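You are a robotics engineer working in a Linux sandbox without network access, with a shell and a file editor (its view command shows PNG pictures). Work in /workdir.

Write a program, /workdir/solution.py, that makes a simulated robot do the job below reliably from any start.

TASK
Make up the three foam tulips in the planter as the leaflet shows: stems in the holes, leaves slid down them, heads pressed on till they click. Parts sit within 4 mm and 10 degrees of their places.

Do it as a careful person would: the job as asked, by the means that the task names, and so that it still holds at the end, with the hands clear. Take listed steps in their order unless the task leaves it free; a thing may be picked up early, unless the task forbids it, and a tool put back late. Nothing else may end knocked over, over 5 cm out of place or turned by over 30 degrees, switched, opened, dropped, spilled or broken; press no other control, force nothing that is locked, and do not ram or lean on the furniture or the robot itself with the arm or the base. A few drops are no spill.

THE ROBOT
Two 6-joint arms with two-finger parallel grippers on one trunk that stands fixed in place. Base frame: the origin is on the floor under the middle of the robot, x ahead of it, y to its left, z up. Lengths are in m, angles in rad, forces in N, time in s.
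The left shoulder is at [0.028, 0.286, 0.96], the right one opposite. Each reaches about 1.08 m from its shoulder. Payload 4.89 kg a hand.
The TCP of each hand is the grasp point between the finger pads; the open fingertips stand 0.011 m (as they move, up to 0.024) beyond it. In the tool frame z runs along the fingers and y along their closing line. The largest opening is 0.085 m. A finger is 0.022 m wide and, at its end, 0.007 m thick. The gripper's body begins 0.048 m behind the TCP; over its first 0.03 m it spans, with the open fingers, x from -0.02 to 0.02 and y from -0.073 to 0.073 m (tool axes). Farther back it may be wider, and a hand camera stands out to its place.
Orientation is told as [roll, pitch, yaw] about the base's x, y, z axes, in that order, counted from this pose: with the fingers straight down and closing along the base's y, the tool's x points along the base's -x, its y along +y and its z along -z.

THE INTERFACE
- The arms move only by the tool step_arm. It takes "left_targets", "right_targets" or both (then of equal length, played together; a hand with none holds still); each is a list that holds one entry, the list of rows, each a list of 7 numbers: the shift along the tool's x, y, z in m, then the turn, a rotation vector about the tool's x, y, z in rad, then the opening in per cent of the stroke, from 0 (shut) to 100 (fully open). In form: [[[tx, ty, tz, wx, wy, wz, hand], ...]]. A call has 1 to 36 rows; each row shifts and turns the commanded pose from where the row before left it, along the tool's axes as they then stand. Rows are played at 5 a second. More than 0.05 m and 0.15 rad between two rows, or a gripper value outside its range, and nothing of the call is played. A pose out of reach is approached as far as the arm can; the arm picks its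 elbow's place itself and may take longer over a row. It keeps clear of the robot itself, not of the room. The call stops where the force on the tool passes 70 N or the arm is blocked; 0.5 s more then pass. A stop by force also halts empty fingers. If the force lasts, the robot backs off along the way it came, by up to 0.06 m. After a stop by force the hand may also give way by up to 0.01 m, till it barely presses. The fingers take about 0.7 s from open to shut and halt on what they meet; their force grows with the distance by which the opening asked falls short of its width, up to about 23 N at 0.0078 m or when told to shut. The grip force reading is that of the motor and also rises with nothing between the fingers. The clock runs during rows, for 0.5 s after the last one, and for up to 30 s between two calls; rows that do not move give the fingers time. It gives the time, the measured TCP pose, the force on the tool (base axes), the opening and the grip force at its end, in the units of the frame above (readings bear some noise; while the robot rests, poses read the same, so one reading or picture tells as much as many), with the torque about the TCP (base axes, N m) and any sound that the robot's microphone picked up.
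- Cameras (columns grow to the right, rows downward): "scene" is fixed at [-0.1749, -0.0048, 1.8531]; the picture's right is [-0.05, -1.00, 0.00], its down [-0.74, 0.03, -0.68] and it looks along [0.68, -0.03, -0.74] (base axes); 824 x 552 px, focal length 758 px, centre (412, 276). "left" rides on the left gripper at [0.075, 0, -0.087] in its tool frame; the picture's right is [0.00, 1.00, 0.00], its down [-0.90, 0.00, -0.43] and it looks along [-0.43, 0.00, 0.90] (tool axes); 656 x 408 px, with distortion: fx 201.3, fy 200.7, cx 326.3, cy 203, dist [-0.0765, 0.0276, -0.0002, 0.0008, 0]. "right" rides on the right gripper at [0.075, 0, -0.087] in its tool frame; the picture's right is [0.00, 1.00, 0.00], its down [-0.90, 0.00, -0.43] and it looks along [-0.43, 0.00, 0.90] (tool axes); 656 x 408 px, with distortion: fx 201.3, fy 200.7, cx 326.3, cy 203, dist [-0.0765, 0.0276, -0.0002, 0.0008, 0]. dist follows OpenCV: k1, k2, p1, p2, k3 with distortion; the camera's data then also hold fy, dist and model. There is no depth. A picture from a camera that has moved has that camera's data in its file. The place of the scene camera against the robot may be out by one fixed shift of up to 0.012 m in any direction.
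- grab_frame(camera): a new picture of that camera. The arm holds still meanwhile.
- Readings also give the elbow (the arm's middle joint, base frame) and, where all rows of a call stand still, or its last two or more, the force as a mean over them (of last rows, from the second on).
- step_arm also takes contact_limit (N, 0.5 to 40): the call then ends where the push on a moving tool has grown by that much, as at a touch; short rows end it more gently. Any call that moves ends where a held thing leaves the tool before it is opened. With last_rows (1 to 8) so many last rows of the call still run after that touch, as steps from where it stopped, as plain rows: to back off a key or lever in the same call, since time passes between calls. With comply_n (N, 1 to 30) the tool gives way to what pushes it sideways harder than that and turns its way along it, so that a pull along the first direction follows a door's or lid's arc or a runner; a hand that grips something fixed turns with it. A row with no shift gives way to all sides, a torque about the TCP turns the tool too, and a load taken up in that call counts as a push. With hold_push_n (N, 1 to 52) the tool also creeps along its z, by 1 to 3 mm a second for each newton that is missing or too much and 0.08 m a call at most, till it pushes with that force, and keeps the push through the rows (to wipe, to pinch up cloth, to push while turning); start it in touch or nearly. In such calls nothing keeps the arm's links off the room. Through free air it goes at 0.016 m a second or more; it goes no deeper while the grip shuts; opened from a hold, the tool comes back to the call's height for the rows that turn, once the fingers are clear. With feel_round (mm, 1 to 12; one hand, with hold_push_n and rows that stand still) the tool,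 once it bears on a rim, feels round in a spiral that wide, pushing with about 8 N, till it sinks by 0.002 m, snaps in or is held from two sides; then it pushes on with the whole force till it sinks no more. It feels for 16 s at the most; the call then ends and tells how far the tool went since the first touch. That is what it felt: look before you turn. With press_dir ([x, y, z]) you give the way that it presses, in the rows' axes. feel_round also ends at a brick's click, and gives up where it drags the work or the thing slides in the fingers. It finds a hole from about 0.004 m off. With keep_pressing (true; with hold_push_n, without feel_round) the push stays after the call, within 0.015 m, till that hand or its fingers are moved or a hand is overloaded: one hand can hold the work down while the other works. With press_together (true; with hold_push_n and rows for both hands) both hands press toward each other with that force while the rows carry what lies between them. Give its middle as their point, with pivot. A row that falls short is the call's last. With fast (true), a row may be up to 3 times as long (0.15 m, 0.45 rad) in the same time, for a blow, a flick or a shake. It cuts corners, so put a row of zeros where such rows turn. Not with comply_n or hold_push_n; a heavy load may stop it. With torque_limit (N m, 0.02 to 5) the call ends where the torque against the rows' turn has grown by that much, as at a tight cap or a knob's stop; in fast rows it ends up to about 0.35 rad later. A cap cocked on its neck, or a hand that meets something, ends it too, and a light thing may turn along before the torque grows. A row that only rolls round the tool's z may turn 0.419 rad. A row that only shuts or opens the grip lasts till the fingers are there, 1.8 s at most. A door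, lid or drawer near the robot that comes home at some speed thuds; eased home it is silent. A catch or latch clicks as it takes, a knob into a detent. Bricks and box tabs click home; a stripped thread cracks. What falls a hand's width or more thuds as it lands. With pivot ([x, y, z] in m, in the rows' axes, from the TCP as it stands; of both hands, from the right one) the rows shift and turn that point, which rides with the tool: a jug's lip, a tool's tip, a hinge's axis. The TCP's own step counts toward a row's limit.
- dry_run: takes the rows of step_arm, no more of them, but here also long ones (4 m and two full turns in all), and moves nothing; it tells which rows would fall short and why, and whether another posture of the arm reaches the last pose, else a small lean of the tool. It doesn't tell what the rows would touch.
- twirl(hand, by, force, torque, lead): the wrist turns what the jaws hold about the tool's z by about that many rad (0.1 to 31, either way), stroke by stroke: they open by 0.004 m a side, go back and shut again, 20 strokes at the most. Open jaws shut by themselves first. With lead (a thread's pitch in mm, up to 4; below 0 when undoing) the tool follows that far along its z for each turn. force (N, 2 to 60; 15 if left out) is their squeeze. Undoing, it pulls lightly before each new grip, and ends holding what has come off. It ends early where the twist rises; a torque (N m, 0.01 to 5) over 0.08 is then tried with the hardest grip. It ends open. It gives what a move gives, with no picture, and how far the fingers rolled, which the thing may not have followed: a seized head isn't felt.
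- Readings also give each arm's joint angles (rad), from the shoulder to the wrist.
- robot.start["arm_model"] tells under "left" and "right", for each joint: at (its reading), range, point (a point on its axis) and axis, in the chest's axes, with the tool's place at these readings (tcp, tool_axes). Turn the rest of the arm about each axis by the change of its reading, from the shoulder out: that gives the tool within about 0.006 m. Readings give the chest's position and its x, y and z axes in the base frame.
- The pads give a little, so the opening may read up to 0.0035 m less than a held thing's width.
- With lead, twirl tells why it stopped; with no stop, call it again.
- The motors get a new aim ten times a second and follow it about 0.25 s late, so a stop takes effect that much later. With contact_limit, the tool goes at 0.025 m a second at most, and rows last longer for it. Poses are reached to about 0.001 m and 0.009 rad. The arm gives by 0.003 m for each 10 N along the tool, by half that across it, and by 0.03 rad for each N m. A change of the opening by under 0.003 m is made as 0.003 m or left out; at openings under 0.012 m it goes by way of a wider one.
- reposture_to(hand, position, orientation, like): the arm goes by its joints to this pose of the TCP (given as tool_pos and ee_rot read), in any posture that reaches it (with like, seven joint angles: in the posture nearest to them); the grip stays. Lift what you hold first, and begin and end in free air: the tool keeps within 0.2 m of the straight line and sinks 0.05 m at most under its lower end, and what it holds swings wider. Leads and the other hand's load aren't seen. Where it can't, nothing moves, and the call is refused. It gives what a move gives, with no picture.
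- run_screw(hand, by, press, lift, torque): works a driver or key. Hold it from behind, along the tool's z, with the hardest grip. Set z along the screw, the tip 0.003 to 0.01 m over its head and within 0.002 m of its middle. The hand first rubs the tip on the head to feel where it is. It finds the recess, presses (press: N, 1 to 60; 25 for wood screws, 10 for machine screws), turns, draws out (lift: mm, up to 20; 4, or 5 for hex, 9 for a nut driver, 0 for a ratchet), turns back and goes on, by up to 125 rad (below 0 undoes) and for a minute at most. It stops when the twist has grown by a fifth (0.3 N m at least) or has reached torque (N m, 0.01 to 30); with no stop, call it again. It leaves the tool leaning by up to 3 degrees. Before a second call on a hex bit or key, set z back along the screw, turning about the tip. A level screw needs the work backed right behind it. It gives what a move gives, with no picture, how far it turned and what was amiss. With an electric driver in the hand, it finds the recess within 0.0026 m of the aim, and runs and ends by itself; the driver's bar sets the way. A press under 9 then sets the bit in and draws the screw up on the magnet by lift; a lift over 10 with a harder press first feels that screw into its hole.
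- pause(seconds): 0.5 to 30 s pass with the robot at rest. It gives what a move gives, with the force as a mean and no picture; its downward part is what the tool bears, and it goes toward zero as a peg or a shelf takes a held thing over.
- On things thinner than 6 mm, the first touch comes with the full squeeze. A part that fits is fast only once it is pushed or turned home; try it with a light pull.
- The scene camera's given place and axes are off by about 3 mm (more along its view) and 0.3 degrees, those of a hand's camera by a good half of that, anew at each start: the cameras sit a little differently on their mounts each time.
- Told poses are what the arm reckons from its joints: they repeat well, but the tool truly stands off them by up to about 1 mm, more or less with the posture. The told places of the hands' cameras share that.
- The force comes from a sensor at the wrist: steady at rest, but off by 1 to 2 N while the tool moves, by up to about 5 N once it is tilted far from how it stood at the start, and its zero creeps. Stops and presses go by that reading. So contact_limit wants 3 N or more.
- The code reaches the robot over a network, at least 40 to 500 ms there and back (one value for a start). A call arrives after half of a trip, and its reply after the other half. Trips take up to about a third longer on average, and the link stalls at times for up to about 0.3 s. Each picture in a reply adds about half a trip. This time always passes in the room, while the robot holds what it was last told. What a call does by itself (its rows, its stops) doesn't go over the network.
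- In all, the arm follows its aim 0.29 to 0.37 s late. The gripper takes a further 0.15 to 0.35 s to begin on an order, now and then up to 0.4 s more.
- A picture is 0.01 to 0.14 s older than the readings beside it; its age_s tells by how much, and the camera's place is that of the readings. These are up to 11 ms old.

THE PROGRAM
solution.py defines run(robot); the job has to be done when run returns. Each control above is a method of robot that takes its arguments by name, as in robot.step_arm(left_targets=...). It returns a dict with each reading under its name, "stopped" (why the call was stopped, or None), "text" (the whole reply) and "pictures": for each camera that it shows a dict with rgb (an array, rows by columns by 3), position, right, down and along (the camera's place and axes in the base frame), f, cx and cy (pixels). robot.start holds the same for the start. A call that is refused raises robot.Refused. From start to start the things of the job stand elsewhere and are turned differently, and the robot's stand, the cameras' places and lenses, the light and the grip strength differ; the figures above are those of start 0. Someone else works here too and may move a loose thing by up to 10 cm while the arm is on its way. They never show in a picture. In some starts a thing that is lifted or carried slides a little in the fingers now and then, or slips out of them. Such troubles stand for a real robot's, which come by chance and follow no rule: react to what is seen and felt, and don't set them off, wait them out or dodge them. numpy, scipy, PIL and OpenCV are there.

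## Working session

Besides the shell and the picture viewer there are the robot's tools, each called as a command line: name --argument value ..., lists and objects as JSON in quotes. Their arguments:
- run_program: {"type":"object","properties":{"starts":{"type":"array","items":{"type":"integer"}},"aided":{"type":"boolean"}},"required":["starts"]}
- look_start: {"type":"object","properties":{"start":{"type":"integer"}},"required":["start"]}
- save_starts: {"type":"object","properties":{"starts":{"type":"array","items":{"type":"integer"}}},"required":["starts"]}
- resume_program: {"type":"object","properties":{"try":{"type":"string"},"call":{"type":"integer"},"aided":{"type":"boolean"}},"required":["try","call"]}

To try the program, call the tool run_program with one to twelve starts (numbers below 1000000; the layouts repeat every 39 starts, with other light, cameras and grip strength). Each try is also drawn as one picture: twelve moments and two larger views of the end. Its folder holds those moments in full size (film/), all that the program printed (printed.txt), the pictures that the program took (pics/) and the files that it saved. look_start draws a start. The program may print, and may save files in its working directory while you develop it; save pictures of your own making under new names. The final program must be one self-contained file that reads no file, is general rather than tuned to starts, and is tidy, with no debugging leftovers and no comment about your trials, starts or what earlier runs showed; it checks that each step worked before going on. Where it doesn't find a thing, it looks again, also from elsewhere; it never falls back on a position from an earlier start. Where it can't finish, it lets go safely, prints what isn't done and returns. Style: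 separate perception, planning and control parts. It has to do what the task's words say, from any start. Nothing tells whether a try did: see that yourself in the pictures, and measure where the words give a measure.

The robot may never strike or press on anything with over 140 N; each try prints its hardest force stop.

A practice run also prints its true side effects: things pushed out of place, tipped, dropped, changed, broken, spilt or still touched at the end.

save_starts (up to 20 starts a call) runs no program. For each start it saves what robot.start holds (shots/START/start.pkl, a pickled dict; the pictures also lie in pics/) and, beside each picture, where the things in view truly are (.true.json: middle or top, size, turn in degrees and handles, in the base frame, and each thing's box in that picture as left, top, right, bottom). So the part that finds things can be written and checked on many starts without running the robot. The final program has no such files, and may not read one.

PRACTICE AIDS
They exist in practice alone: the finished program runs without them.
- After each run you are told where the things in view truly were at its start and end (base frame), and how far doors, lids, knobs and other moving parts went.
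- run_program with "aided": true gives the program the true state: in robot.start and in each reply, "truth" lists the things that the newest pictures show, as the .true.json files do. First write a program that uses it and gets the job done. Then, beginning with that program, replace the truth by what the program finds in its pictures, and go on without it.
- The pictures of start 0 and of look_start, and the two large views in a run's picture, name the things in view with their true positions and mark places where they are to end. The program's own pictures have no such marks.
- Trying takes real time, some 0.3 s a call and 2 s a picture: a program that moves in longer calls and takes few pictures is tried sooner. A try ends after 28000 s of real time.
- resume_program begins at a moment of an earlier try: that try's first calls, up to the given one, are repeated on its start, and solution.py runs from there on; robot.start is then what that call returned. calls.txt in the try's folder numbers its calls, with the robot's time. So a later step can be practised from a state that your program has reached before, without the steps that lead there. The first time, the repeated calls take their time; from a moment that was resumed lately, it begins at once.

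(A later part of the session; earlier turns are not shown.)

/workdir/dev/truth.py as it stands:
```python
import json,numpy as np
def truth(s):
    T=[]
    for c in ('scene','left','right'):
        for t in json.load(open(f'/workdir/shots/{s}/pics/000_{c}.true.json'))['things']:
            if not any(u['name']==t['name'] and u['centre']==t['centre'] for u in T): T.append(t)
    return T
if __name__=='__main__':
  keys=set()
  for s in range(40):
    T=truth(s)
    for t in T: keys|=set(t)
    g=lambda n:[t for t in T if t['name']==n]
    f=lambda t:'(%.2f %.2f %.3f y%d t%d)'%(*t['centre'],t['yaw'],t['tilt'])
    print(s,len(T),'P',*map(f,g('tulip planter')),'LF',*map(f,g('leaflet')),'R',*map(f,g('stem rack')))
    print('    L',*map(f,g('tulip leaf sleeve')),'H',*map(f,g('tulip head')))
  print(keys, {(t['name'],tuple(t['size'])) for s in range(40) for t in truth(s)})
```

```bash
cd /workdir; cat src/3_perception.py
```

```text
# =============================================================================
# Perception
# =============================================================================

def band(value, low, high, soft):
    return ramp(value, low - soft, low) * ramp(value, high + soft, high)


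# How well a pixel fits each colour, from 0 to 1. `red` and `blue` are the logarithms of R/G and B/G
# less those of the table top, and `light` is the brightness over that of the table top.
COLOURS = {
    'table': lambda red, blue, light: ramp(red - blue, 0.1, 0.04) * ramp(blue, -0.15, -0.08) * ramp(light, 0.35, 0.5),
    'soil': lambda red, blue, light: band(red, -0.14, 0.04, 0.07) * band(blue, -0.8, -0.48, 0.15),
    'green': lambda red, blue, light: ramp(red, -0.1, -0.2) * ramp(blue, -0.15, -0.35),
    'wood': lambda red, blue, light: band(red, 0.22, 0.55, 0.07) * band(blue, -0.6, -0.22, 0.07),
    'pink': lambda red, blue, light: ramp(red, 0.12, 0.2) * ramp(blue + 0.2 * red, -0.15, -0.08),
    'yellow': lambda red, blue, light: ramp(red, 0.02, 0.15) * ramp(blue, -0.6, -0.9),
    'white': lambda red, blue, light: (band(red, 0.04, 0.15, 0.06) * band(blue, -0.32, -0.1, 0.06)
                                       * ramp(light, 0.2, 0.35)),
    'pale': lambda red, blue, light: (band(red, -0.07, 0.08, 0.06) * band(blue, -0.4, -0.14, 0.08)
                                      * ramp(light, 0.25, 0.5)),
}
LIGHT_COLOURS = ('table', 'white', 'pale')
CROSS = cv2.getStructuringElement(cv2.MORPH_CROSS, (3, 3))


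class Camera:
    """What is learnt of one camera: how it truly sits on its mount, and its colour cast."""

    def __init__(self):
        self.seat = np.eye(4)
        self.cast = np.array([-0.05, 0.05])


class View:
    """One picture, freed of lens distortion. `hand` is the gripper that shows in it, if any."""

    def __init__(self, picture, camera, hand=None):
        self.camera, self.hand = camera, hand
        self.told = told_pose(picture)
        self.focal = np.array([picture['f'], picture.get('fy', picture['f'])])
        self.centre = np.array([picture['cx'], picture['cy']])
        self.rgb = np.asarray(picture['rgb'], np.float32)
        self.size = self.rgb.shape[1::-1]
        self.inside = np.ones(self.rgb.shape[:2], np.float32)
        if picture.get('dist') is not None:
            lens = np.array([[self.focal[0], 0, self.centre[0]], [0, self.focal[1], self.centre[1]], [0, 0, 1]])
            maps = cv2.initUndistortRectifyMap(lens, np.asarray(picture['dist'], float), None, lens, self.size,
                                               cv2.CV_32FC1)
            self.rgb = cv2.remap(self.rgb, *maps, cv2.INTER_CUBIC).clip(0, 255)
            self.inside = cv2.remap(self.inside, *maps, cv2.INTER_NEAREST)
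        smooth = cv2.GaussianBlur(self.rgb, (0, 0), 0.6) + 6
        self.chroma = np.log(smooth[..., ::2] / smooth[..., 1:2])
        self.light = smooth.max(-1) / np.percentile(smooth[..., 1], 75)
        self.glare = ramp(smooth[..., 1], 238, 254)
        self.colour_maps = {}

    @property
    def place(self):
        return self.told @ self.camera.seat

    def project(self, points):
        """The pixels of points in the base frame; those behind the camera land far outside."""
        place = self.place
        local = (points - origin(place)) @ place[:3, :3]
        return local[..., :2] / np.maximum(local[..., 2:], 3 * MM) * self.focal + self.centre

    def rays(self, pixels):
        flat = (pixels - self.centre) / self.focal
        return np.concatenate([flat, np.ones_like(flat[..., :1])], -1) @ self.place[:3, :3].T

    def colour(self, name):
        key = (name, *self.camera.cast)
        if key not in self.colour_maps:
            red, blue = np.moveaxis(self.chroma - self.camera.cast.astype(np.float32), -1, 0)
            fits = COLOURS[name](red, blue, self.light)
            if name in LIGHT_COLOURS:
                fits += (0.5 - fits) * self.glare
            self.colour_maps[key] = fits * self.inside
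        return self.colour_maps[key]

    def cover(self, things):
        """1 where these things show in the picture, with a small margin."""
        mask = np.zeros(self.size[::-1], np.uint8)
        for thing in things:
            for corners in thing.shape.corners:
                points = apply(thing.place, corners)
                if ((points - origin(self.place)) @ axis(self.place)).max() > 25 * MM:
                    pixels = self.project(points).clip(-2e4, 2e4).round().astype(np.int32)
                    cv2.fillConvexPoly(mask, cv2.convexHull(pixels), 1)
        return cv2.dilate(mask, np.ones((3, 3))).astype(np.float32)

    def clear(self):
        """1 where the picture shows the room and not the own hand."""
        return self.inside * (1 - self.cover([self.hand] if self.hand else []))

    def hides(self, points, things):
        """Which of the points lie behind the own hand or one of the things."""
        eye = origin(self.place)
        rays = points - eye
        hidden = np.zeros(len(points), bool)
        for thing in [*things, *([self.hand] if self.hand else [])]:
            nearest = np.clip(rays @ (thing.middle - eye) / (rays * rays).sum(1), 0, 1)[:, None] * rays + eye
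            if len(points) and norm(nearest - thing.middle).min() < thing.shape.radius:
                local = inv(thing.place)
                hits = thing.shape.hits(apply(local, eye[None])[0], rays @ local[:3, :3].T)
                hidden |= ((hits > 0) & (hits < 0.995)).any(1)
        return hidden


def told_pose(picture):
    place = pose(picture['position'])
    place[:3, :3] = np.column_stack([picture['right'], picture['down'], picture['along']])
    return place


def sample(image, pixels):
    """The image's values at a 2-D array of pixels; 0 outside."""
    return cv2.remap(image, pixels.clip(-1e4, 1e4).astype(np.float32), None, cv2.INTER_LINEAR)


# --- Large things, found on maps of a level plane ------------------------------------------------

class Grid:
    """A level grid of points about a pose, onto which pictures are laid."""

    def __init__(self, place, reach, cell):
        self.place, self.cell = place, cell
        self.half = round(reach / cell)
        steps = np.arange(-self.half, self.half + 1) * cell
        self.points = apply(place, np.stack([*np.meshgrid(steps, steps), np.zeros((len(steps),) * 2)], -1))

    def votes(self, views, colour, ignore=()):
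        """For each view and cell: 1 if it has the colour, -1 if not, 0 if it is not seen."""
        votes = []
        for view in views:
            seen = view.clear * (1 - view.cover(ignore))
            votes.append(sample((2 * view.colour(colour) - 1) * seen, view.project(self.points)))
        return np.array(votes)

    def best_rectangle(self, evidence, size, border, turns):
        """The pose of the rectangle with most evidence in it and least around it, and its score."""
        inner, outer = [tuple(2 * round((side / 2 + more) / self.cell) + 1 for side in size) for more in (0, border)]
        best = (-np.inf, None)
        for turn in turns:
            matrix = cv2.getRotationMatrix2D((self.half, self.half), turn / DEG, 1)
            turned = cv2.warpAffine(evidence, matrix, evidence.shape)
            within, total = [cv2.boxFilter(turned, -1, k, normalize=False, borderType=cv2.BORDER_CONSTANT)
                             for k in (inner, outer)]
            _, score, _, cell = cv2.minMaxLoc((2 * within - total) / np.prod(outer))
            if score > best[0]:
                best = (score, self.place @ spin(turn) @ pose([*(np.array(cell) - self.half) * self.cell, 0]))
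        return best[1], best[0]


def find_planter(views, near, reach, ignore=()):
    """The planter's pose but for a half turn, from its soil, or None."""
    grid = Grid(pose([*near[:2], TABLE_TOP + SOIL_HEIGHT]), reach, 3 * MM)
    votes = grid.votes(views, 'soil', ignore)
    evidence = (votes.sum(0) / np.maximum(np.abs(votes).sum(0), min(len(views), 2)) + 0.6).astype(np.float32)
    place, score = grid.best_rectangle(evidence, (0.155, 0.065), 12 * MM, np.arange(0, 180, 3) * DEG)
    return (rise(-SOIL_HEIGHT) @ place, score)


def learn_cast(views, middle, reach):
    """Takes each camera's colour cast from the table top, the bluest wide surface about `middle`."""
    grid = Grid(pose([*middle[:2], TABLE_TOP]), reach, 4 * MM)
    for camera in {view.camera for view in views}:
        found = []
        for view in (view for view in views if view.camera is camera):
            pixels = view.project(grid.points)
            usable = sample(view.clear * band(view.light, 0.6, 3, 0.01) * (1 - view.glare), pixels) > 0.99
            found.append(sample(cv2.blur(view.chroma, (3, 3)), pixels)[usable])
        found = np.vstack(found)
        if len(found) > 1500:
            blueness = found[:, 1] - found[:, 0]
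            camera.cast = np.median(found[(blueness > np.percentile(blueness, 65)) & (found[:, 1] > -0.1)], axis=0)


def find_table(views, planter):
    """The pose of the table top, with y toward the wall behind it."""
    grid = Grid(pose([*origin(planter)[:2], TABLE_TOP]), 0.9, 6 * MM)
    votes = grid.votes(views, 'table')
    evidence = np.where(votes > 0, votes, 0.4 * votes).sum(0).clip(-0.5, 1)
    place, score = grid.best_rectangle(evidence, TABLE_SIZE, 50 * MM, np.arange(0, 180, 1) * DEG)
    return (place if place[:3, 1] @ origin(place) > 0 else place @ spin(np.pi)), score


def find_leaflet(views, table):
    """The leaflet's pose: it stands along the wall, where its panel best covers the table."""
    across, up = np.meshgrid(np.arange(-0.24, 0.241, 0.008), np.arange(-0.024, 0.12, 0.008))
    panel = (np.abs(across) < 0.21) & (up > 0)
    probes = np.stack([across, np.where(up > 0, up / 2, up), np.maximum(up, 0) * 0.866], -1).reshape(-1, 3)
    shifts = np.array([(x, y, 0) for x in np.arange(-0.26, 0.26, 0.005) for y in np.arange(-0.06, 0.07, 0.005)])
    score = 0
    for view in views:
        seen = sample((view.colour('table') - 0.5) * view.clear, view.project(apply(table @ pose(shifts), probes)))
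        score = score + seen @ np.where(panel.ravel(), -1, 1)
    return table @ pose(shifts[np.argmax(score)])


def find_holders(views, table, ignore):
    """The stem rack and the boards."""
    holders = []
    for name, shape, size, height in [('rack', RACK, (0.168, 0.056), 32 * MM)] + [('board', BOARD, (0.168, 0.07), 10 * MM)] * 2:
        grid = Grid(table @ rise(height), 0.52, 3 * MM)
        votes = grid.votes(views, 'wood', [*ignore, *holders])
        evidence = (votes.sum(0) / np.maximum(np.abs(votes).sum(0), 1) + 0.3).astype(np.float32)
        place, score = grid.best_rectangle(evidence, size, 6 * MM, np.arange(0, 180, 2) * DEG)
        holders.append(Thing(name, shape, rise(-height) @ place))
    return holders


# --- Exact poses, from outlines ------------------------------------------------------------------

def outline(view, shape, place, others):
    """Points on the shape's visible colour borders, their outward normals in the picture and their colours."""
    points, normals, pieces = [], [], []
    for piece, corners in enumerate(shape.corners):
        corners = apply(place, corners)
        pixels = view.project(corners).clip(-2e3, 2e3)
        ring = cv2.convexHull(pixels.astype(np.float32), returnPoints=False).ravel()
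        ring = np.append(ring, ring[0])
        sides = np.diff(pixels[ring], axis=0)
        lengths = np.append(0, np.cumsum(norm(sides)))
        marks = np.arange(0.7, lengths[-1], 1.5 + lengths[-1] / 150)
        side = sides[np.searchsorted(lengths, marks) - 1]
        points.append(np.column_stack([np.interp(marks, lengths, corners[ring, k]) for k in range(3)]))
        normals.append(side[:, ::-1] * (1, -1) / norm(side)[:, None])
        pieces.append(np.full(len(marks), piece))
    points, normals, pieces = map(np.concatenate, (points, normals, pieces))
    pixels, local, colours = view.project(points), inv(place), shape.colours[pieces]
    eye = apply(local, origin(view.place)[None])[0]
    keep = ((pixels > 4) & (pixels < np.subtract(view.size, 5))).all(1)
    for offset in (-0.3, 0.8):
        hits = shape.hits(eye, view.rays(pixels + offset * normals) @ local[:3, :3].T)
        same = np.isfinite(hits.min(1)) & (shape.colours[hits.argmin(1)] == colours)
        keep &= same if offset < 0 else ~same
    keep[keep] = ~view.hides(points[keep], others)
    return points[keep], normals[keep], colours[keep]


def find_edges(view, pixels, normals, colours, reach):
    """For each outline point, how far along its normal the picture's edge lies, and how sure that is."""
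    steps = np.arange(-2 * reach - 6, 2 * reach + 7) / 2
    lines = pixels[:, None] + steps[:, None] * normals[:, None]
    rgb = sample(view.rgb, lines)
    own = np.zeros(lines.shape[:2], np.float32)
    for colour in set(colours):
        own[colours == colour] = sample(view.colour(colour), lines[colours == colour])

    def shifted(values, by):
        return values[:, 6 + by:values.shape[1] - 6 + by]

    before, slope, after = [norm(shifted(rgb, k + 1) - shifted(rgb, k - 1)) for k in (-1, 0, 1)]
    within = np.maximum(shifted(own, -2), np.maximum(shifted(own, -3), shifted(own, -4)))
    beyond = (shifted(own, 3) + shifted(own, 5)) / 2
    contrast = slope / (shifted(rgb, 0).mean(-1) + 30)
    sure = contrast / (contrast + 0.06) * (0.15 + 0.85 * within) * (1 - 0.75 * beyond)
    sure *= (slope >= before) & (slope > after)
    best = np.arange(len(pixels)), np.argmax(sure / (1 + (steps[6:-6] / reach) ** 2), axis=1)
    bend = np.maximum(2 * slope - before - after, 1e-6)[best]
    return steps[6:-6][best[1]] + np.clip((after - before)[best] / (4 * bend), -0.3, 0.3), sure[best]


def fit(shape, place, views, freedom, frame=None, others=(), reach=6):
    """Moves a pose till the shape's outline lies on the pictures' edges.

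    `freedom` holds how far it may plausibly shift along and turn about the axes of `frame`, and `reach`
    how many pixels it may be out. Returns the pose and the share of its outline that was found.
    """
    frame = pose(origin(place)) if frame is None else frame
    freedom, change = np.asarray(freedom, float), np.zeros(6)
    for slack in (reach, reach * 0.7, max(reach / 3, 3), 3, 2, 2):
        now = frame @ pose(change[:3], change[3:]) @ inv(frame) @ place
        matrix, vector = np.eye(6), -change / freedom
        found, total = 0, 0
        for view in views:
            points, normals, colours = outline(view, shape, now, others)
            if len(points) < 6:
                continue
            pixels = view.project(points)
            miss, sure = find_edges(view, pixels, normals, colours, int(np.ceil(slack)))
            moves = [np.broadcast_to(a, points.shape) for a in frame[:3, :3].T]
            moves += [np.cross(a, points - origin(frame)) for a in frame[:3, :3].T]
            slopes = np.column_stack([((view.project(points + 1e-5 * move) - pixels) * normals).sum(1) * 1e5
                                      for move in moves]) * freedom
            blur = np.hypot(0.5, 0.4 * MM * view.focal[0] / norm(points - origin(view.place)))
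            weight = sure ** 2 / (1 + (miss / (blur * slack / 2)) ** 2) / blur ** 2 * min(0.6, 40 / len(points))
            # An outline that is too wide or too narrow all round says nothing of the pose.
            evenly = weight / (weight.sum() + 4)
            matrix += (slopes.T * weight) @ (slopes - evenly @ slopes)
            vector += (slopes.T * weight) @ (miss - evenly @ miss)
            found += (ramp(sure, 0.1, 0.35) * ramp(np.abs(miss) / blur, 2.5, 1.5)).sum()
            total += len(points)
        change += np.linalg.solve(matrix, vector) * freedom
    return frame @ pose(change[:3], change[3:]) @ inv(frame) @ place, found / (total + 8)


# --- The planter ---------------------------------------------------------------------------------

def hole_pose(planter, hole):
    """The mouth of a hole, counted from 0 to 2."""
    return planter @ pose([(hole - 1) * HOLE_SPACING, 0, SOIL_HEIGHT])


def find_hole(view, mouth, others):
    """The middle of the dark spot of an empty hole near the pose `mouth`, or None."""
    grid = Grid(mouth @ rise(-2 * MM), 12 * MM, 0.3 * MM)
    pixels = view.project(grid.points)
    if sample(view.clear, pixels).min() < 0.5 or view.hides(origin(mouth @ rise(4 * MM))[None], others)[0]:
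        return None
    green = sample(view.rgb[..., 1], pixels)
    dark = 1 - green / max(np.median(green), 1)
    smooth = cv2.GaussianBlur(dark, (0, 0), 5)
    _, depth, _, cell = cv2.minMaxLoc(smooth)
    spot = grid.points[cell[::-1]]
    for _ in range(3):
        weight = ramp(dark, 0.4 * depth, 0.8 * depth) * (norm(grid.points - spot) < 5.5 * MM)
        spot = np.tensordot(weight, grid.points, 2) / weight.sum() if weight.any() else spot
    radius = np.sqrt(weight.sum() / np.pi) * grid.cell
    return spot if depth > 0.3 and 2 * MM < radius < 5 * MM and norm(spot - origin(mouth)) < 9 * MM else None


def fit_planter(views, planter, others):
    return fit(SOIL, planter, views, [8 * MM, 8 * MM, 1e-5, 1e-5, 1e-5, 0.1], others=others)


def calibrate(views, planter, marks):
    """Finds how a hand's camera sits from marks on the planter, and returns the planter's pose.

    `marks` holds (view, point in the planter's frame, pixel where it shows).
    """
    camera = views[0].camera
    spread = np.array([2 * MM] * 3 + [0.2 * DEG] * 3 + [20 * MM, 20 * MM, 0.5 * MM, 0.1])

    def unpack(values):
        values = values * spread
        camera.seat = pose(values[:3], values[3:6])
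        return planter @ pose(values[6:9], values[9] * Z)

    def misfit(values):
        place = unpack(values)
        return np.concatenate([(view.project(apply(place, point[None])[0]) - pixel) / 0.3
                               for view, point, pixel in marks] + [values])

    result = least_squares(misfit, np.zeros(10), loss='soft_l1')
    return unpack(result.x), np.median(np.abs(result.fun[:-10])) * 0.3


def hole_marks(views, planter, others):
    marks = []
    for view in views:
        here, _ = fit_planter([view], planter, others)
        for hole in range(3):
            spot = find_hole(view, hole_pose(here, hole), others)
            if spot is not None:
                marks.append((view, origin(hole_pose(rise(-2 * MM), hole)), view.project(spot)))
    return marks


def print_on_side(views, planter, others):
    """How much red print shows on the planter's front side, or None if no view shows that side well."""
    along, up = np.meshgrid(np.arange(-0.065, 0.065, 0.001), np.arange(0.012, 0.048, 0.001))
    side = apply(planter, np.stack([along, np.full_like(along, -0.0375), up], -1))
    best, amount = 500, None
    for view in views:
        pixels = view.project(side)
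        seen = sample(view.clear * (1 - view.cover(others)), pixels) > 0.99
        corners = pixels[[0, 0, -1, -1], [0, -1, -1, 0]].astype(np.float32)
        area = cv2.contourArea(corners) * seen.mean()
        if (origin(view.place) - side[0, 0]) @ planter[:3, 1] < 0 and seen.mean() > 0.4 and area > best:
            red = sample(view.chroma[..., 0], pixels)
            best, amount = area, np.percentile((red - cv2.blur(red, (21, 1)))[seen], 92)
    return amount


# --- Loose parts ---------------------------------------------------------------------------------

@functools.cache
def probes(shape):
    """Points spread through a part's body, by colour."""
    rng = np.random.default_rng(0)
    found = {}
    for colour in dict.fromkeys(shape.colours):
        hulls = [hull for hull, own in zip(shape.hulls, shape.colours) if own == colour]
        areas = np.array([hull.area for hull in hulls])
        points = []
        for hull in rng.choice(hulls, 400, p=areas / areas.sum()):
            corners = hull.points[rng.choice(len(hull.points), 3, replace=False)]
            points.append(0.85 * rng.dirichlet([0.5] * 3) @ corners + 0.15 * hull.points.mean(0))
        points, chosen = np.array(points), [0]
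        while len(chosen) < 6 + 30 * areas.sum() / sum(hull.area for hull in shape.hulls):
            chosen.append(np.argmax(norm(points[:, None] - points[chosen]).min(1)))
        found[colour] = points[chosen]
    return found


class Search:
    """Looks for one kind of part in a set of views, leaving aside what the `known` things explain."""

    def __init__(self, shape, views, known, table):
        self.shape, self.views, self.known, self.table = shape, views, known, table
        self.rng = np.random.default_rng(0)
        self.probes = probes(shape)
        self.main = max(self.probes, key=lambda colour: len(self.probes[colour]))
        self.maps = [self._evidence(view) for view in views]

    def _evidence(self, view):
        """For each colour a map: above 0 where the part may show, below 0 where it cannot, else 0."""
        alike = [thing for thing in self.known if {'cream', self.main} & set(thing.shape.colours)]
        telling = view.clear * (1 - view.cover(alike))
        if self.main != 'green':
            telling *= cv2.erode(view.cover([self.table]), np.ones((7, 7)))
        bare = 1 - view.cover(self.known)
        maps = {}
        for colour in self.probes:
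            # A small piece may be hidden by the main one, whose colour is thus no evidence against it.
            fits = 2 * np.maximum(cv2.dilate(view.colour(colour), CROSS), 0.5 * view.colour(self.main)) - 1
            maps[colour] = fits * telling * np.where(fits > 0, 1, bare)
        return maps

    def votes(self, places):
        """The evidence at each probe in each view, as an array of poses by views by probes."""
        return np.concatenate([np.stack([sample(maps[colour], view.project(apply(places, points)))
                                         for view, maps in zip(self.views, self.maps)], 1)
                               for colour, points in self.probes.items()], 2)

    def score(self, places):
        return self.votes(places).mean(2).sum(1)

    def support(self, place):
        """The share of the evidence that speaks for a pose."""
        votes = self.votes(place[None])
        return votes.clip(0).sum() / (np.abs(votes).sum() + 5)

    def guesses(self, turns, heights):
        """Poses with these turns and heights of the lowest point, each put under a pixel of the part's colour."""
        points = self.probes[self.main]
        seeds = [(origin(view.place), view.rays(np.argwhere(maps[self.main] > 0.4)[:, ::-1]))
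                 for view, maps in zip(self.views, self.maps)]
        eyes = np.concatenate([np.tile(eye, (len(rays), 1)) for eye, rays in seeds])
        rays = np.concatenate([rays for _, rays in seeds])
        eyes, rays = eyes[rays[:, 2] < -0.2], rays[rays[:, 2] < -0.2]
        if not len(rays):
            return turns[:0]
        pick = self.rng.choice(len(rays), len(turns))
        probe = np.einsum('nij,nj->ni', turns[:, :3, :3], self.rng.choice(points, len(turns)))
        foot = heights - (turns[:, 2, :3] @ np.vstack(self.shape.corners).T).min(1)
        hit = eyes[pick] + rays[pick] * ((foot + probe[:, 2] - eyes[pick, 2]) / rays[pick, 2])[:, None]
        return pose(hit - probe) @ turns

    def improve(self, places, freedom):
        """Shakes each pose about its middle, ever more gently, keeping what scores better."""
        middle = pose(self.shape.middle)
        for scale in (1, 1, 0.7, 0.5, 0.35, 0.25):
            change = self.rng.normal(size=(len(places), 40, 6)) * freedom * scale
            change[:, 0] = 0
            centres = pose(origin(places @ middle))[:, None]
            tries = centres @ pose(change[..., :3], change[..., 3:]) @ inv(centres) @ places[:, None]
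            scores = self.score(tries.reshape(-1, 4, 4)).reshape(len(places), -1)
            places = tries[np.arange(len(places)), scores.argmax(1)]
        return places, scores.max(1)

    def candidates(self, allowed):
        """The best poses, standing or lying, whose middles pass the test `allowed`."""
        count, rng, found = 12000, self.rng, []
        yaws, rolls = spin(rng.uniform(0, 2 * np.pi, (2, count)))
        for turns, heights, freedom in (
                (yaws, rng.uniform(0, 12 * MM, count), [3 * MM, 3 * MM, 3 * MM, 0, 0, 0.3]),
                (yaws @ lean(rng.normal(88, 12, count) * DEG) @ rolls, rng.exponential(8 * MM, count),
                 [3 * MM, 3 * MM, 3 * MM, 0.15, 0.15, 0.15])):
            places = self.guesses(turns, TABLE_TOP + heights)
            places = places[allowed(origin(places @ pose(self.shape.middle)))]
            if len(places):
                places = places[np.argsort(-self.score(places))]
                places, scores = self.improve(self._spread(places[:600], 12 * MM, 30), np.array(freedom))
                found += list(self._spread(places[np.argsort(-scores)], 25 * MM, 4))
        return found

    def _spread(self, places, apart, most):
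        feet, kept = origin(places), []
        for i, foot in enumerate(feet):
            if len(kept) < most and all(norm(foot - feet[k]) > apart for k in kept):
                kept.append(i)
        return places[kept]


def settle(shape, place, views, others):
    """The exact pose of a loose part that is near `place`, and the share of its outline found."""
    if tilt(place) < 12 * DEG:
        upright = at(origin(place), spin(heading(place)))
        return fit(shape, upright, views, [8 * MM, 8 * MM, 4 * MM, 1.5 * DEG, 1.5 * DEG, 0.3], others=others)
    frame = pose(origin(place @ pose(shape.middle)))
    return fit(shape, place, views, [8 * MM, 8 * MM, 4 * MM, 0.2, 0.2, 0.3], frame, others)


def find_parts(name, views, known, table, allowed, most):
    """Up to `most` parts of one kind on the table, leaving aside the `known` things."""
    shape, found = PARTS[name], []
    while len(found) < most:
        search = Search(shape, views, known + found, table)
        rated = []
        for place in search.candidates(allowed):
            if search.support(place) > 0.5:
                place, quality = settle(shape, place, views, known + found)
                rated.append((quality * search.support(place), place))
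        before = len(found)
        for rating, place in sorted(rated, key=lambda entry: -entry[0]):
            part = Thing(name, shape, place)
            part.rating=(rating,search.support(place))
            if rating > 0.38 and len(found) < most and not any(overlap(part, other) for other in known + found):
                found.append(part)
        if len(found) == before:
            break
    return found


def overlap(part, other):
    """Whether a part would lie within another thing."""
    return (other.shape.distance(apply(inv(other.place), part.cloud)) < 2 * MM).mean() > 0.25
```

```bash
cd /workdir; cat src/4_planning.py; cat dev/lib.py; cat dev/t18.py
```

```text
# =============================================================================
# Planning
# =============================================================================

ROOMY = 20 * MM          # clearances are not measured beyond this
HOVER = 25 * MM          # how far over its socket a part is lined up
EYE = np.array([75, 0, -87]) * MM
TRUNK = Shape([('robot', box((-170, 180), (-560, 560), (0, 810))), ('robot', box((-140, -40), (-40, 40), (0, 1900)))])


@dataclass(frozen=True)
class Grip:
    """How a kind of part is held."""
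    heights: tuple   # of the grasp point over the part's foot
    width: float     # of the part there
    opening: float   # of the fingers as they come and go
    squeeze: float   # the opening asked for to carry it


GRIPS = {'stem': Grip((116 * MM, 100 * MM), 6 * MM, 24 * MM, 0),
         'leaf': Grip((25 * MM, 31 * MM, 14 * MM), 17 * MM, 31 * MM, 0),
         **dict.fromkeys(HEADS, Grip((35 * MM,), 34 * MM, 47 * MM, 29 * MM))}


class Bench:
    """Where everything is believed to be."""

    def __init__(self, table, leaflet, planter):
        self.table = Thing('table', TABLE, table)
        self.leaflet = Thing('leaflet', LEAFLET, leaflet)
        self.planter = Thing('planter', PLANTER, planter)
        self.holders, self.loose = [], []
        self.fitted = {}
        self.surveyed = False

    def things(self, but=()):
        every = [self.leaflet, self.planter, *self.holders, *self.loose, *self.fitted.values()]
        return [thing for thing in every if thing not in but]

    def move_planter(self, place):
        for part in self.fitted.values():
            part.place = place @ inv(self.planter.place) @ part.place
        self.planter.place = place

    def on_table(self, points):
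        return (np.abs(apply(inv(self.table.place), points)[:, :2]) < np.array(TABLE_SIZE) / 2).all(1)

    def seat(self, name, hole):
        """Where a part belongs."""
        mouth = hole_pose(self.planter.place, hole)
        if name == 'leaf':
            return mouth @ spin(LEAF_TURN)
        return mouth @ rise(-HOLE_DEPTHS[hole] + (0 if name == 'stem' else STEM_LENGTH - HEAD_SOCKET))

    def socket(self, name, hole):
        """The pose at which a part's foot enters, and how far in it is to be brought."""
        if name == 'stem':
            return hole_pose(self.planter.place, hole), HOLE_DEPTHS[hole]
        stem = self.fitted['stem', hole].place @ rise(STEM_LENGTH)
        return stem @ spin(heading(self.seat(name, hole)) - heading(stem)), 28 * MM if name == 'leaf' else HEAD_SOCKET


class ArmModel:
    """One arm's joints and links."""

    def __init__(self, start, side):
        model = start['arm_model'][side]
        chest, tool = pose(start['chest position']), pose(model['tcp'])
        chest[:3, :3], tool[:3, :3] = np.transpose(start['chest axes']), np.transpose(model['tool_axes'])
        self.used = norm(model['axis']) > 0.5
        self.rest, self.limits = np.array(model['at'])[self.used], np.array(model['range'])[self.used]
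        self.points = apply(chest, np.array(model['point'])[self.used])
        self.axes = (np.array(model['axis']) @ chest[:3, :3].T)[self.used]
        self.axes /= norm(self.axes)[:, None]
        self.tool = chest @ tool
        base, shoulder, elbow, wrist, knuckle, flange = self.points
        centre = flange + self.axes[5] * ((knuckle - flange) @ self.axes[5])
        links = [(0, base - 0.12 * Z, base, 2, 0.08), (1, shoulder, elbow + shoulder - base, 6, 0.075),
                 (2, elbow, wrist, 6, 0.062), (3, wrist, knuckle, 3, 0.062), (4, knuckle, centre, 2, 0.066)]
        self.ball_links = np.concatenate([[link] * count for link, _, _, count, _ in links])
        self.ball_points = np.concatenate([np.linspace(a, b, count) for _, a, b, count, _ in links])
        self.ball_radii = np.concatenate([[radius] * count for _, _, _, count, radius in links])
        self.parked = np.array([-np.sign(base[1]) * 100 * DEG, -0.25, 0.9, 0.65, np.pi / 2, 0])

    def motions(self, joints):
        moves = pose(self.points, self.axes * (joints - self.rest)[..., None]) @ pose(-self.points)
        for j in range(1, 6):
            moves[:, j] = moves[:, j - 1] @ moves[:, j]
        return moves

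    def tools(self, joints):
        return self.motions(joints)[:, 5] @ self.tool

    def balls(self, joints):
        """The middles of the balls that stand for the links."""
        moves = self.motions(joints)[:, self.ball_links]
        return np.einsum('nbij,bj->nbi', moves[..., :3, :3], self.ball_points) + origin(moves)

    def solve(self, tools, joints=None):
        """Joint angles for tool poses, elbow up, and the strain of each posture (inf if out of reach)."""
        fresh = joints is None
        if fresh:
            out = origin(tools) - 0.24 * axis(tools) - self.points[0]
            joints = np.tile([0, 0.3, 1.5, 1.8, np.pi / 2, 0], (len(tools), 1))
            joints[:, 0] = np.arctan2(out[:, 1], out[:, 0])
            twist = inv(self.tools(joints)) @ tools
            joints[:, 5] = np.arctan2(twist[:, 1, 0] - twist[:, 0, 1], twist[:, 0, 0] + twist[:, 1, 1])
        for _ in range(18 if fresh else 10):
            moves = self.motions(joints)
            now = moves[:, 5] @ self.tool
            axes = np.einsum('njab,jb->nja', moves[..., :3, :3], self.axes)
            points = np.einsum('njab,jb->nja', moves[..., :3, :3], self.points) + origin(moves)
            error = np.hstack([origin(tools) - origin(now), 0.3 * turn_of(tools @ inv(now))])
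            slopes = np.concatenate([np.cross(axes, origin(now)[:, None] - points), 0.3 * axes], 2)
            step = np.linalg.solve(slopes @ slopes.transpose(0, 2, 1) + 3e-4 * np.eye(6), slopes @ error[..., None])[..., 0]
            joints = joints + step / np.maximum(1, 2 * np.abs(step).max(1, keepdims=True))
            joints[:, 2] = joints[:, 2].clip(0.2)
        if fresh:
            joints[:, 5] = wrap(joints[:, 5])
        slack = np.minimum(joints - self.limits[:, 0], self.limits[:, 1] - joints).min(1)
        strain = 3 * (ramp(joints[:, 2], 0.8, 0.25) + ramp(np.sin(joints[:, 4]), 0.6, 0.25) + ramp(slack, 0.35, 0.05))
        reached = (norm(error) < 1 * MM) & (slack > 0.04) & (np.sin(joints[:, 4]) > 0.2)
        return joints, np.where(reached, strain, np.inf)


@dataclass
class Plan:
    cost: float
    part: Thing
    hole: int
    grasp: np.ndarray   # the tool's pose as it takes the part
    turn: float         # how the part is turned about its socket's axis


class Planner:
    """Finds poses and routes for one arm that keep clear of the bench, the wall and the rest of the robot."""

    def __init__(self, arm, other, bench):
        self.arm, self.other, self.bench, self.model = arm, other, bench, arm.model

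    def clearance(self, tools, joints, gap, close=(), load=None):
        """The room that is left about the hand and arm at each pose.

        The hand is meant to come near to the things in `close`; `load` is a part in the tool frame.
        """
        bench, hand, radii = self.bench, gripper(gap), self.model.ball_radii
        corners, balls = apply(tools, np.vstack(hand.corners)), self.model.balls(joints)
        floor = TABLE_TOP - 8 * MM if bench.surveyed else TABLE_TOP + 0.16
        room = [corners[..., 2].min(1) - floor, (balls[:, 8:, 2] - radii[8:]).min(1) - TABLE_TOP - 20 * MM]
        for direction, bound in ((1, TABLE_SIZE[1] / 2 - 35 * MM), (0, TABLE_SIZE[0] / 2 + 0.1)):
            along = inv(bench.table.place)[direction]
            room += [bound - along[3] - (corners @ along[:3]).max(1), bound - along[3] - (balls @ along[:3] + radii).max(1)]
        room.append(TRUNK.distance(corners.reshape(-1, 3)).reshape(len(tools), -1).min(1) - 10 * MM)
        room.append((TRUNK.distance(balls[:, 8:].reshape(-1, 3)).reshape(len(tools), -1) - radii[8:]).min(1))

        others = np.vstack([self.other.model.balls(self.other.joints[None])[0], apply(self.other.tool, np.outer([-0.03, -0.12], Z))])
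        other_radii = np.append(radii, [0.085, 0.105]) + 20 * MM
        room.append((norm(balls[:, :, None] - others) - radii[:, None] - other_radii).min((1, 2)))

        things = bench.things()
        clouds = [thing.cloud for thing in things]
        points = np.vstack(clouds)
        margins = np.repeat([-6 * MM if thing in close else 8 * MM if thing is bench.leaflet else 0 for thing in things],
                            [len(cloud) for cloud in clouds])
        tree = cKDTree(points)
        room.append((tree.query(balls, distance_upper_bound=0.15)[0] - radii).min(1) - 10 * MM)
        if load is not None:
            carried = apply(tools @ load.place, load.shape.cloud[::3])
            room += [tree.query(carried, distance_upper_bound=ROOMY)[0].min(1), carried[..., 2].min(1) - floor]
        room = np.minimum(np.min(room, axis=0), ROOMY)

        bounds = np.vstack(hand.corners)
        low, high = bounds.min(0) - ROOMY, bounds.max(0) + ROOMY
        for i in np.flatnonzero(room > 0):
            local = apply(inv(tools[i]), np.vstack([points, others, balls[i, :12]]))
            size = np.concatenate([margins, other_radii, radii[:12]])
            near = ((local > low - size[:, None]) & (local < high + size[:, None])).all(1)
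            if near.any():
                room[i] = min(room[i], (hand.distance(local[near]) - size[near]).min())
        return room

    def rate(self, tools, stages, close=()):
        """The cost of working at each tool pose. A stage is (shift in the base frame, way back along the tool, gap)."""
        joints, cost = self.model.solve(tools)
        cost += 0.15 * np.abs(joints - self.arm.joints)[:, 5]
        room = np.full(len(tools), ROOMY)
        for shift, back, gap in stages:
            live = np.flatnonzero(np.isfinite(cost) & (room > 0))
            if len(live):
                moved = pose(shift) @ tools[live] @ rise(-back)
                there, strain = self.model.solve(moved, joints[live])
                cost[live] += np.where(np.isfinite(strain), 0, np.inf)
                room[live] = np.minimum(room[live], self.clearance(moved, there, gap, close))
        return np.where(room > 0, cost + 12 * ramp(room, 11 * MM, 0) ** 2, np.inf)

    def grasps(self, part):
        """Tool poses that take hold of a part, best first, as (cost, pose, kind of grasp)."""
        grip, lying = GRIPS[part.name], tilt(part.place) > 25 * DEG
        upright = part.place
        if part.name == 'leaf':
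            turns = np.array([0, 180, 90, 270, 75, 105, 255, 285][:8 if lying else 2]) * DEG
        else:
            turns = np.arange(0, 360, 15) * DEG
            upright = upright @ spin(np.arctan2(-upright[2, 1], -upright[2, 0]) if lying else 0)
        slants = np.array([40, 50, 60, 70, 80] if lying else [0, 15, 30, 45, 55]) * DEG
        turn, slant, height = np.array(list(itertools.product(turns, slants, grip.heights))).T
        inset = np.where(slant > 35 * DEG, 9 * MM, 17 * MM)
        tools = upright @ rise(height) @ spin(turn) @ lean(-slant) @ DOWN @ rise(inset - fingertip(grip.width))
        pads = np.vstack(gripper(grip.opening).corners[:2]) + (fingertip(grip.width) - fingertip(grip.opening)) * Z
        tools = rise((TABLE_TOP + 1 * MM - apply(tools, pads)[..., 2].min(1)).clip(0)) @ tools

        spine = apply(inv(tools) @ upright @ rise(height), np.outer(np.arange(-20, 20) * MM, Z))
        bite = ((np.abs(spine[..., 0]) < 11 * MM) & (spine[..., 2] < fingertip(grip.width))).sum(1) * MM
        downward = tilt(tools @ DOWN)
        keep = (bite > 7 * MM) & (downward < 58 * DEG) & (np.abs(tools[:, 2, 1]) < 0.35)
        if part.name == 'leaf':
            keep &= (height < 20 * MM) == (slant > 35 * DEG)
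        if not keep.any():
            return []
        stages = [(0 * Z, back * MM, grip.opening) for back in (0, 15, 35, 70)] + [(0.06 * Z, 0, grip.width)]
        cost = self.rate(tools[keep], stages, [part])
        cost += (slant / (20 * DEG) + 2 * ramp(bite, 16 * MM, 6 * MM) + 5 * np.abs(tools[:, 2, 1])
                 + 0.3 * (height != grip.heights[0]))[keep]
        kinds = list(zip(slant[keep], height[keep], turn[keep] % np.pi * (part.name == 'leaf')))
        return [(cost[i], tools[keep][i], kinds[i]) for i in np.argsort(cost) if np.isfinite(cost[i])]

    def placing(self, part, held, hole):
        """The best turn about its socket for a part that is held like this, as (cost, turn)."""
        socket, depth = self.bench.socket(part.name, hole)
        turns = np.arange(0, 360, 180 if part.name == 'leaf' else 15) * DEG
        opening = release_opening(part.name, held)
        stages = [(0 * Z, 0, opening), (0 * Z, 20 * MM, opening), (0 * Z, 50 * MM, opening),
                  (depth * Z, 0, GRIPS[part.name].width), ((depth + HOVER) * Z, 0, GRIPS[part.name].width)]
        tools = socket @ rise(-depth) @ spin(turns) @ inv(held)
        close = [self.bench.fitted.get(('stem', hole))]
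        loose, self.bench.loose = self.bench.loose, [other for other in self.bench.loose if other is not part]
        cost = self.rate(tools, stages, close)
        self.bench.loose = loose
        return cost.min(), turns[cost.argmin()]

    def plan(self, part, holes):
        """The best way to bring a part to one of the holes, or None."""
        best, placings = None, {}
        for cost, grasp, kind in self.grasps(part):
            if best and cost > best.cost - 0.5:
                break
            if kind not in placings:
                placings[kind] = None
                for hole in holes:
                    more, turn = self.placing(part, inv(grasp) @ part.place, hole)
                    if np.isfinite(more) and (best is None or cost + more < best.cost - 0.5):
                        best = Plan(cost + more, part, hole, grasp, turn)
        return best

    def viewpoints(self, target, distance, toward, facing=None):
        """Tool poses whose camera looks at `target` about in the direction `toward`, best first."""
        turn, slant, far = np.array(list(itertools.product(np.arange(0, 360, 15) * DEG, np.arange(-15, 50, 10) * DEG,
                                                           (1, 1.25)))).T
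        sight = np.array([-0.25, 0, 0.968])
        tools = pose(target) @ spin(turn) @ lean(-slant) @ DOWN @ pose(-EYE - np.outer(distance * far, sight))
        cost = np.arccos((tools[:, :3, :3] @ sight @ toward / norm(toward)).clip(-1, 1)) / (8 * DEG) + 6 * (far - 1)
        if facing is not None:
            cost += np.abs(wrap(turn - facing)) / (25 * DEG)
        cost += self.rate(tools, [(0 * Z, 0, self.arm.gap), (0 * Z, -20 * MM, self.arm.gap)])
        return [tools[i] for i in np.argsort(cost)[:5] if np.isfinite(cost[i])]

    def route(self, goal, load=None, joints=None):
        """Legs of tool poses that lead to `goal`: up, across and down. None if there is no way."""
        start, first = self.arm.tool, self.arm.joints
        last = self.model.solve(goal[None])[0][0] if joints is None else joints
        ends = np.array([start, goal])
        need = min(12 * MM, self.clearance(ends, np.array([first, last]), self.arm.gap, load=load).min() - 2 * MM)
        for level, straight in itertools.product(TABLE_TOP + np.array([0, 15, 19, 23, 27, 31, 35, 40, 48]) / 100, (True, False)):
            raised = rise((level - ends[:, 2, 3]).clip(0)) @ ends
            (begin, end), strain = self.model.solve(raised, np.array([first, last]))
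            if not np.isfinite(strain[raised[:, 2, 3] > ends[:, 2, 3]]).all():
                continue
            count = int(max(norm(origin(raised[1]) - origin(raised[0])) / 0.02, np.abs(end - begin).max() / 0.07)) + 2
            seeds = np.linspace(begin, end, count)
            across = self.model.tools(seeds)
            if straight:
                across = at(np.linspace(*origin(raised), count), across)
            across[[0, -1]] = raised
            up, down = between(start, raised[0], 8), between(raised[1], goal, 8)
            path = np.concatenate([up, across, down])
            seeds = np.concatenate([np.linspace(first, begin, 8), seeds, np.linspace(end, last, 8)])
            found, strain = self.model.solve(path, seeds)
            smooth = np.isfinite(strain[9:-9]).all() and np.abs(np.diff(found, axis=0)).max() < 0.3
            if smooth and self.clearance(path, found, self.arm.gap, load=load).min() > need:
                return [up, across, down]
        return None


def release_opening(name, held):
    """A leaf that is held across its blades falls only through fingers that open wider than they are."""
    across = name == 'leaf' and abs(held[1, 0]) > 0.5
    return 70 * MM if across else GRIPS[name].opening


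import sys,glob,pickle,time,os
for f in sorted(glob.glob('/workdir/src/[0-9]_*.py')): exec(compile(open(f).read(),f,'exec'))
import cam as C
from truth import truth
np.set_printoptions(precision=2,suppress=True,linewidth=170)
def tool_of(r,side): return pose(r[side+'_tool_pos'],Rotation.from_euler('xyz',r[side+'_ee_rot']).as_rotvec())@DOWN
def start_views(s):
    st=pickle.load(open(f'/workdir/shots/{s}/start.pkl','rb')); cams={c:Camera() for c in st['pictures']}
    return st,cams,[View(p,cams[c],None if c=='scene' else Thing('hand',gripper(.085),tool_of(st,c))) for c,p in st['pictures'].items()]
def tpose(t,h): return pose(np.array(t['centre'])-Z*h)@spin(t['yaw']*DEG)
def overlay(view,items,k=4,r=45,centre=None,others=(),gamma=.8):
    c=view.project(items[0].middle if centre is None else centre); M=np.array([[-1/k,0,c[0]+r],[0,-1/k,c[1]+r]])
    im=cv2.warpAffine((255*(view.rgb/255)**gamma).astype(np.uint8),M,(int(2*r*k),)*2,flags=cv2.INTER_CUBIC|cv2.WARP_INVERSE_MAP)
    for t in items:
        pts,n,col=outline(view,t.shape,t.place,others)
        for q in (c+r-view.project(pts))*k: cv2.circle(im,tuple(np.round(q).astype(int)),1,(255,0,0),-1)
    return im
from lib import *
class FakeArm:
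    def __init__(s,st,side):
        s.model=ArmModel(st,side); s.tool=tool_of(st,side); s.joints=np.array(st[side+'_joint angles'])[s.model.used]; s.gap=.085; s.side=side
    def goto(s,T,q=None):
        s.tool=T; s.joints=s.model.solve(T[None])[0][0] if q is None else q
def true_bench(s):
    st,cams,V=start_views(s); T=truth(s)
    p,sc=find_planter(V,[.6,0],1.); learn_cast(V,origin(p),.2); tb,ts=find_table(V,p); lf=find_leaflet(V,tb)
    B=Bench(tb,lf,tpose([t for t in T if t['name']=='tulip planter'][0],.029)); heads=list(HEADS)
    for t in T:
        n=t['name']
        if 'board' in n: B.holders.append(Thing('board',BOARD,tpose(t,t['size'][2]/2)@spin(np.pi/2)))
        if 'rack' in n: B.holders.append(Thing('rack',RACK,tpose(t,.016)@spin(np.pi/2)))
        if n=='tulip stem': B.loose.append(Thing('stem',PARTS['stem'],tpose(t,.07)))
        if n in('tulip leaf sleeve','tulip head'):
            k='leaf' if 'leaf' in n else heads.pop(); h=.0375 if k=='leaf' else .03
            P=pose(t['centre'])@spin(t['yaw']*DEG)@pose(turn=X*t['tilt']*DEG)@rise(-h)
            if t['tilt']>20: P=rise(max(0,.72-apply(P,PARTS[k].cloud)[:,2].min()))@P
            B.loose.append(Thing(k,PARTS[k],P))
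    return st,B
if __name__=='__main__':
  for s in map(int,sys.argv[1:]):
    st,B=true_bench(s); t0=time.time(); A={k:FakeArm(st,k) for k in('left','right')}
    rack=[h for h in B.holders if h.name=='rack'][0]
    w=min(A,key=lambda k:max(norm(A[k].model.points[0]-origin(t.place)) for t in (B.planter,rack))); o='left' if w=='right' else 'right'
    P=Planner(A[o],A[w],B); q=A[o].model.parked; g=A[o].model.tools(q[None])[0]; r=P.route(g,joints=q); A[o].goto(g,q)
    out=[w,'park' if r else 'NOPARK']; B.surveyed=True; P=Planner(A[w],A[o],B)
    for name,hole in STEPS:
        holes=[hole] if name in HEADS else [h for h in (0,2,1) if (name,h) not in B.fitted]
        parts=[p for p in B.loose if p.name==name]; ly=[p for p in parts if tilt(p.place)>.4]
        plans=[p for p in (P.plan(part,holes) for part in ly or parts) if p]
        if not plans:
            out.append(name[0].upper()+':NONE'+('(ly)' if ly else '' if parts else '(absent)')+('/%d'%len(P.grasps((ly or parts)[0])) if parts else ''))
            if parts: part=(ly or parts)[0]; B.loose.remove(part)
            B.fitted[name,holes[0]]=Thing(name,PARTS[name],B.seat(name,holes[0])); continue
        pl=min(plans,key=lambda p:p.cost); part=pl.part; held=inv(pl.grasp)@part.place; A[w].gap=GRIPS[name].opening
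        r1=P.route(pl.grasp@rise(-.09)); A[w].goto(rise(.06)@pl.grasp); B.loose.remove(part); A[w].gap=GRIPS[name].width
        so,d=B.socket(name,pl.hole); g=so@rise(HOVER)@spin(pl.turn)@inv(held); r2=P.route(g,Thing(name,part.shape,held)); A[w].goto(rise(.03)@g)
        out.append('%s%d:%.1f/%d%s%s%s'%(name[0],pl.hole,pl.cost,round(tilt(held@DOWN)/DEG),'(ly)' if ly else '','' if r1 else '!R1','' if r2 else '!R2'))
        part.place=B.seat(name,pl.hole); B.fitted[name,pl.hole]=part
    print(s,' '.join(out),'%.0fs'%(time.time()-t0),flush=True)
```

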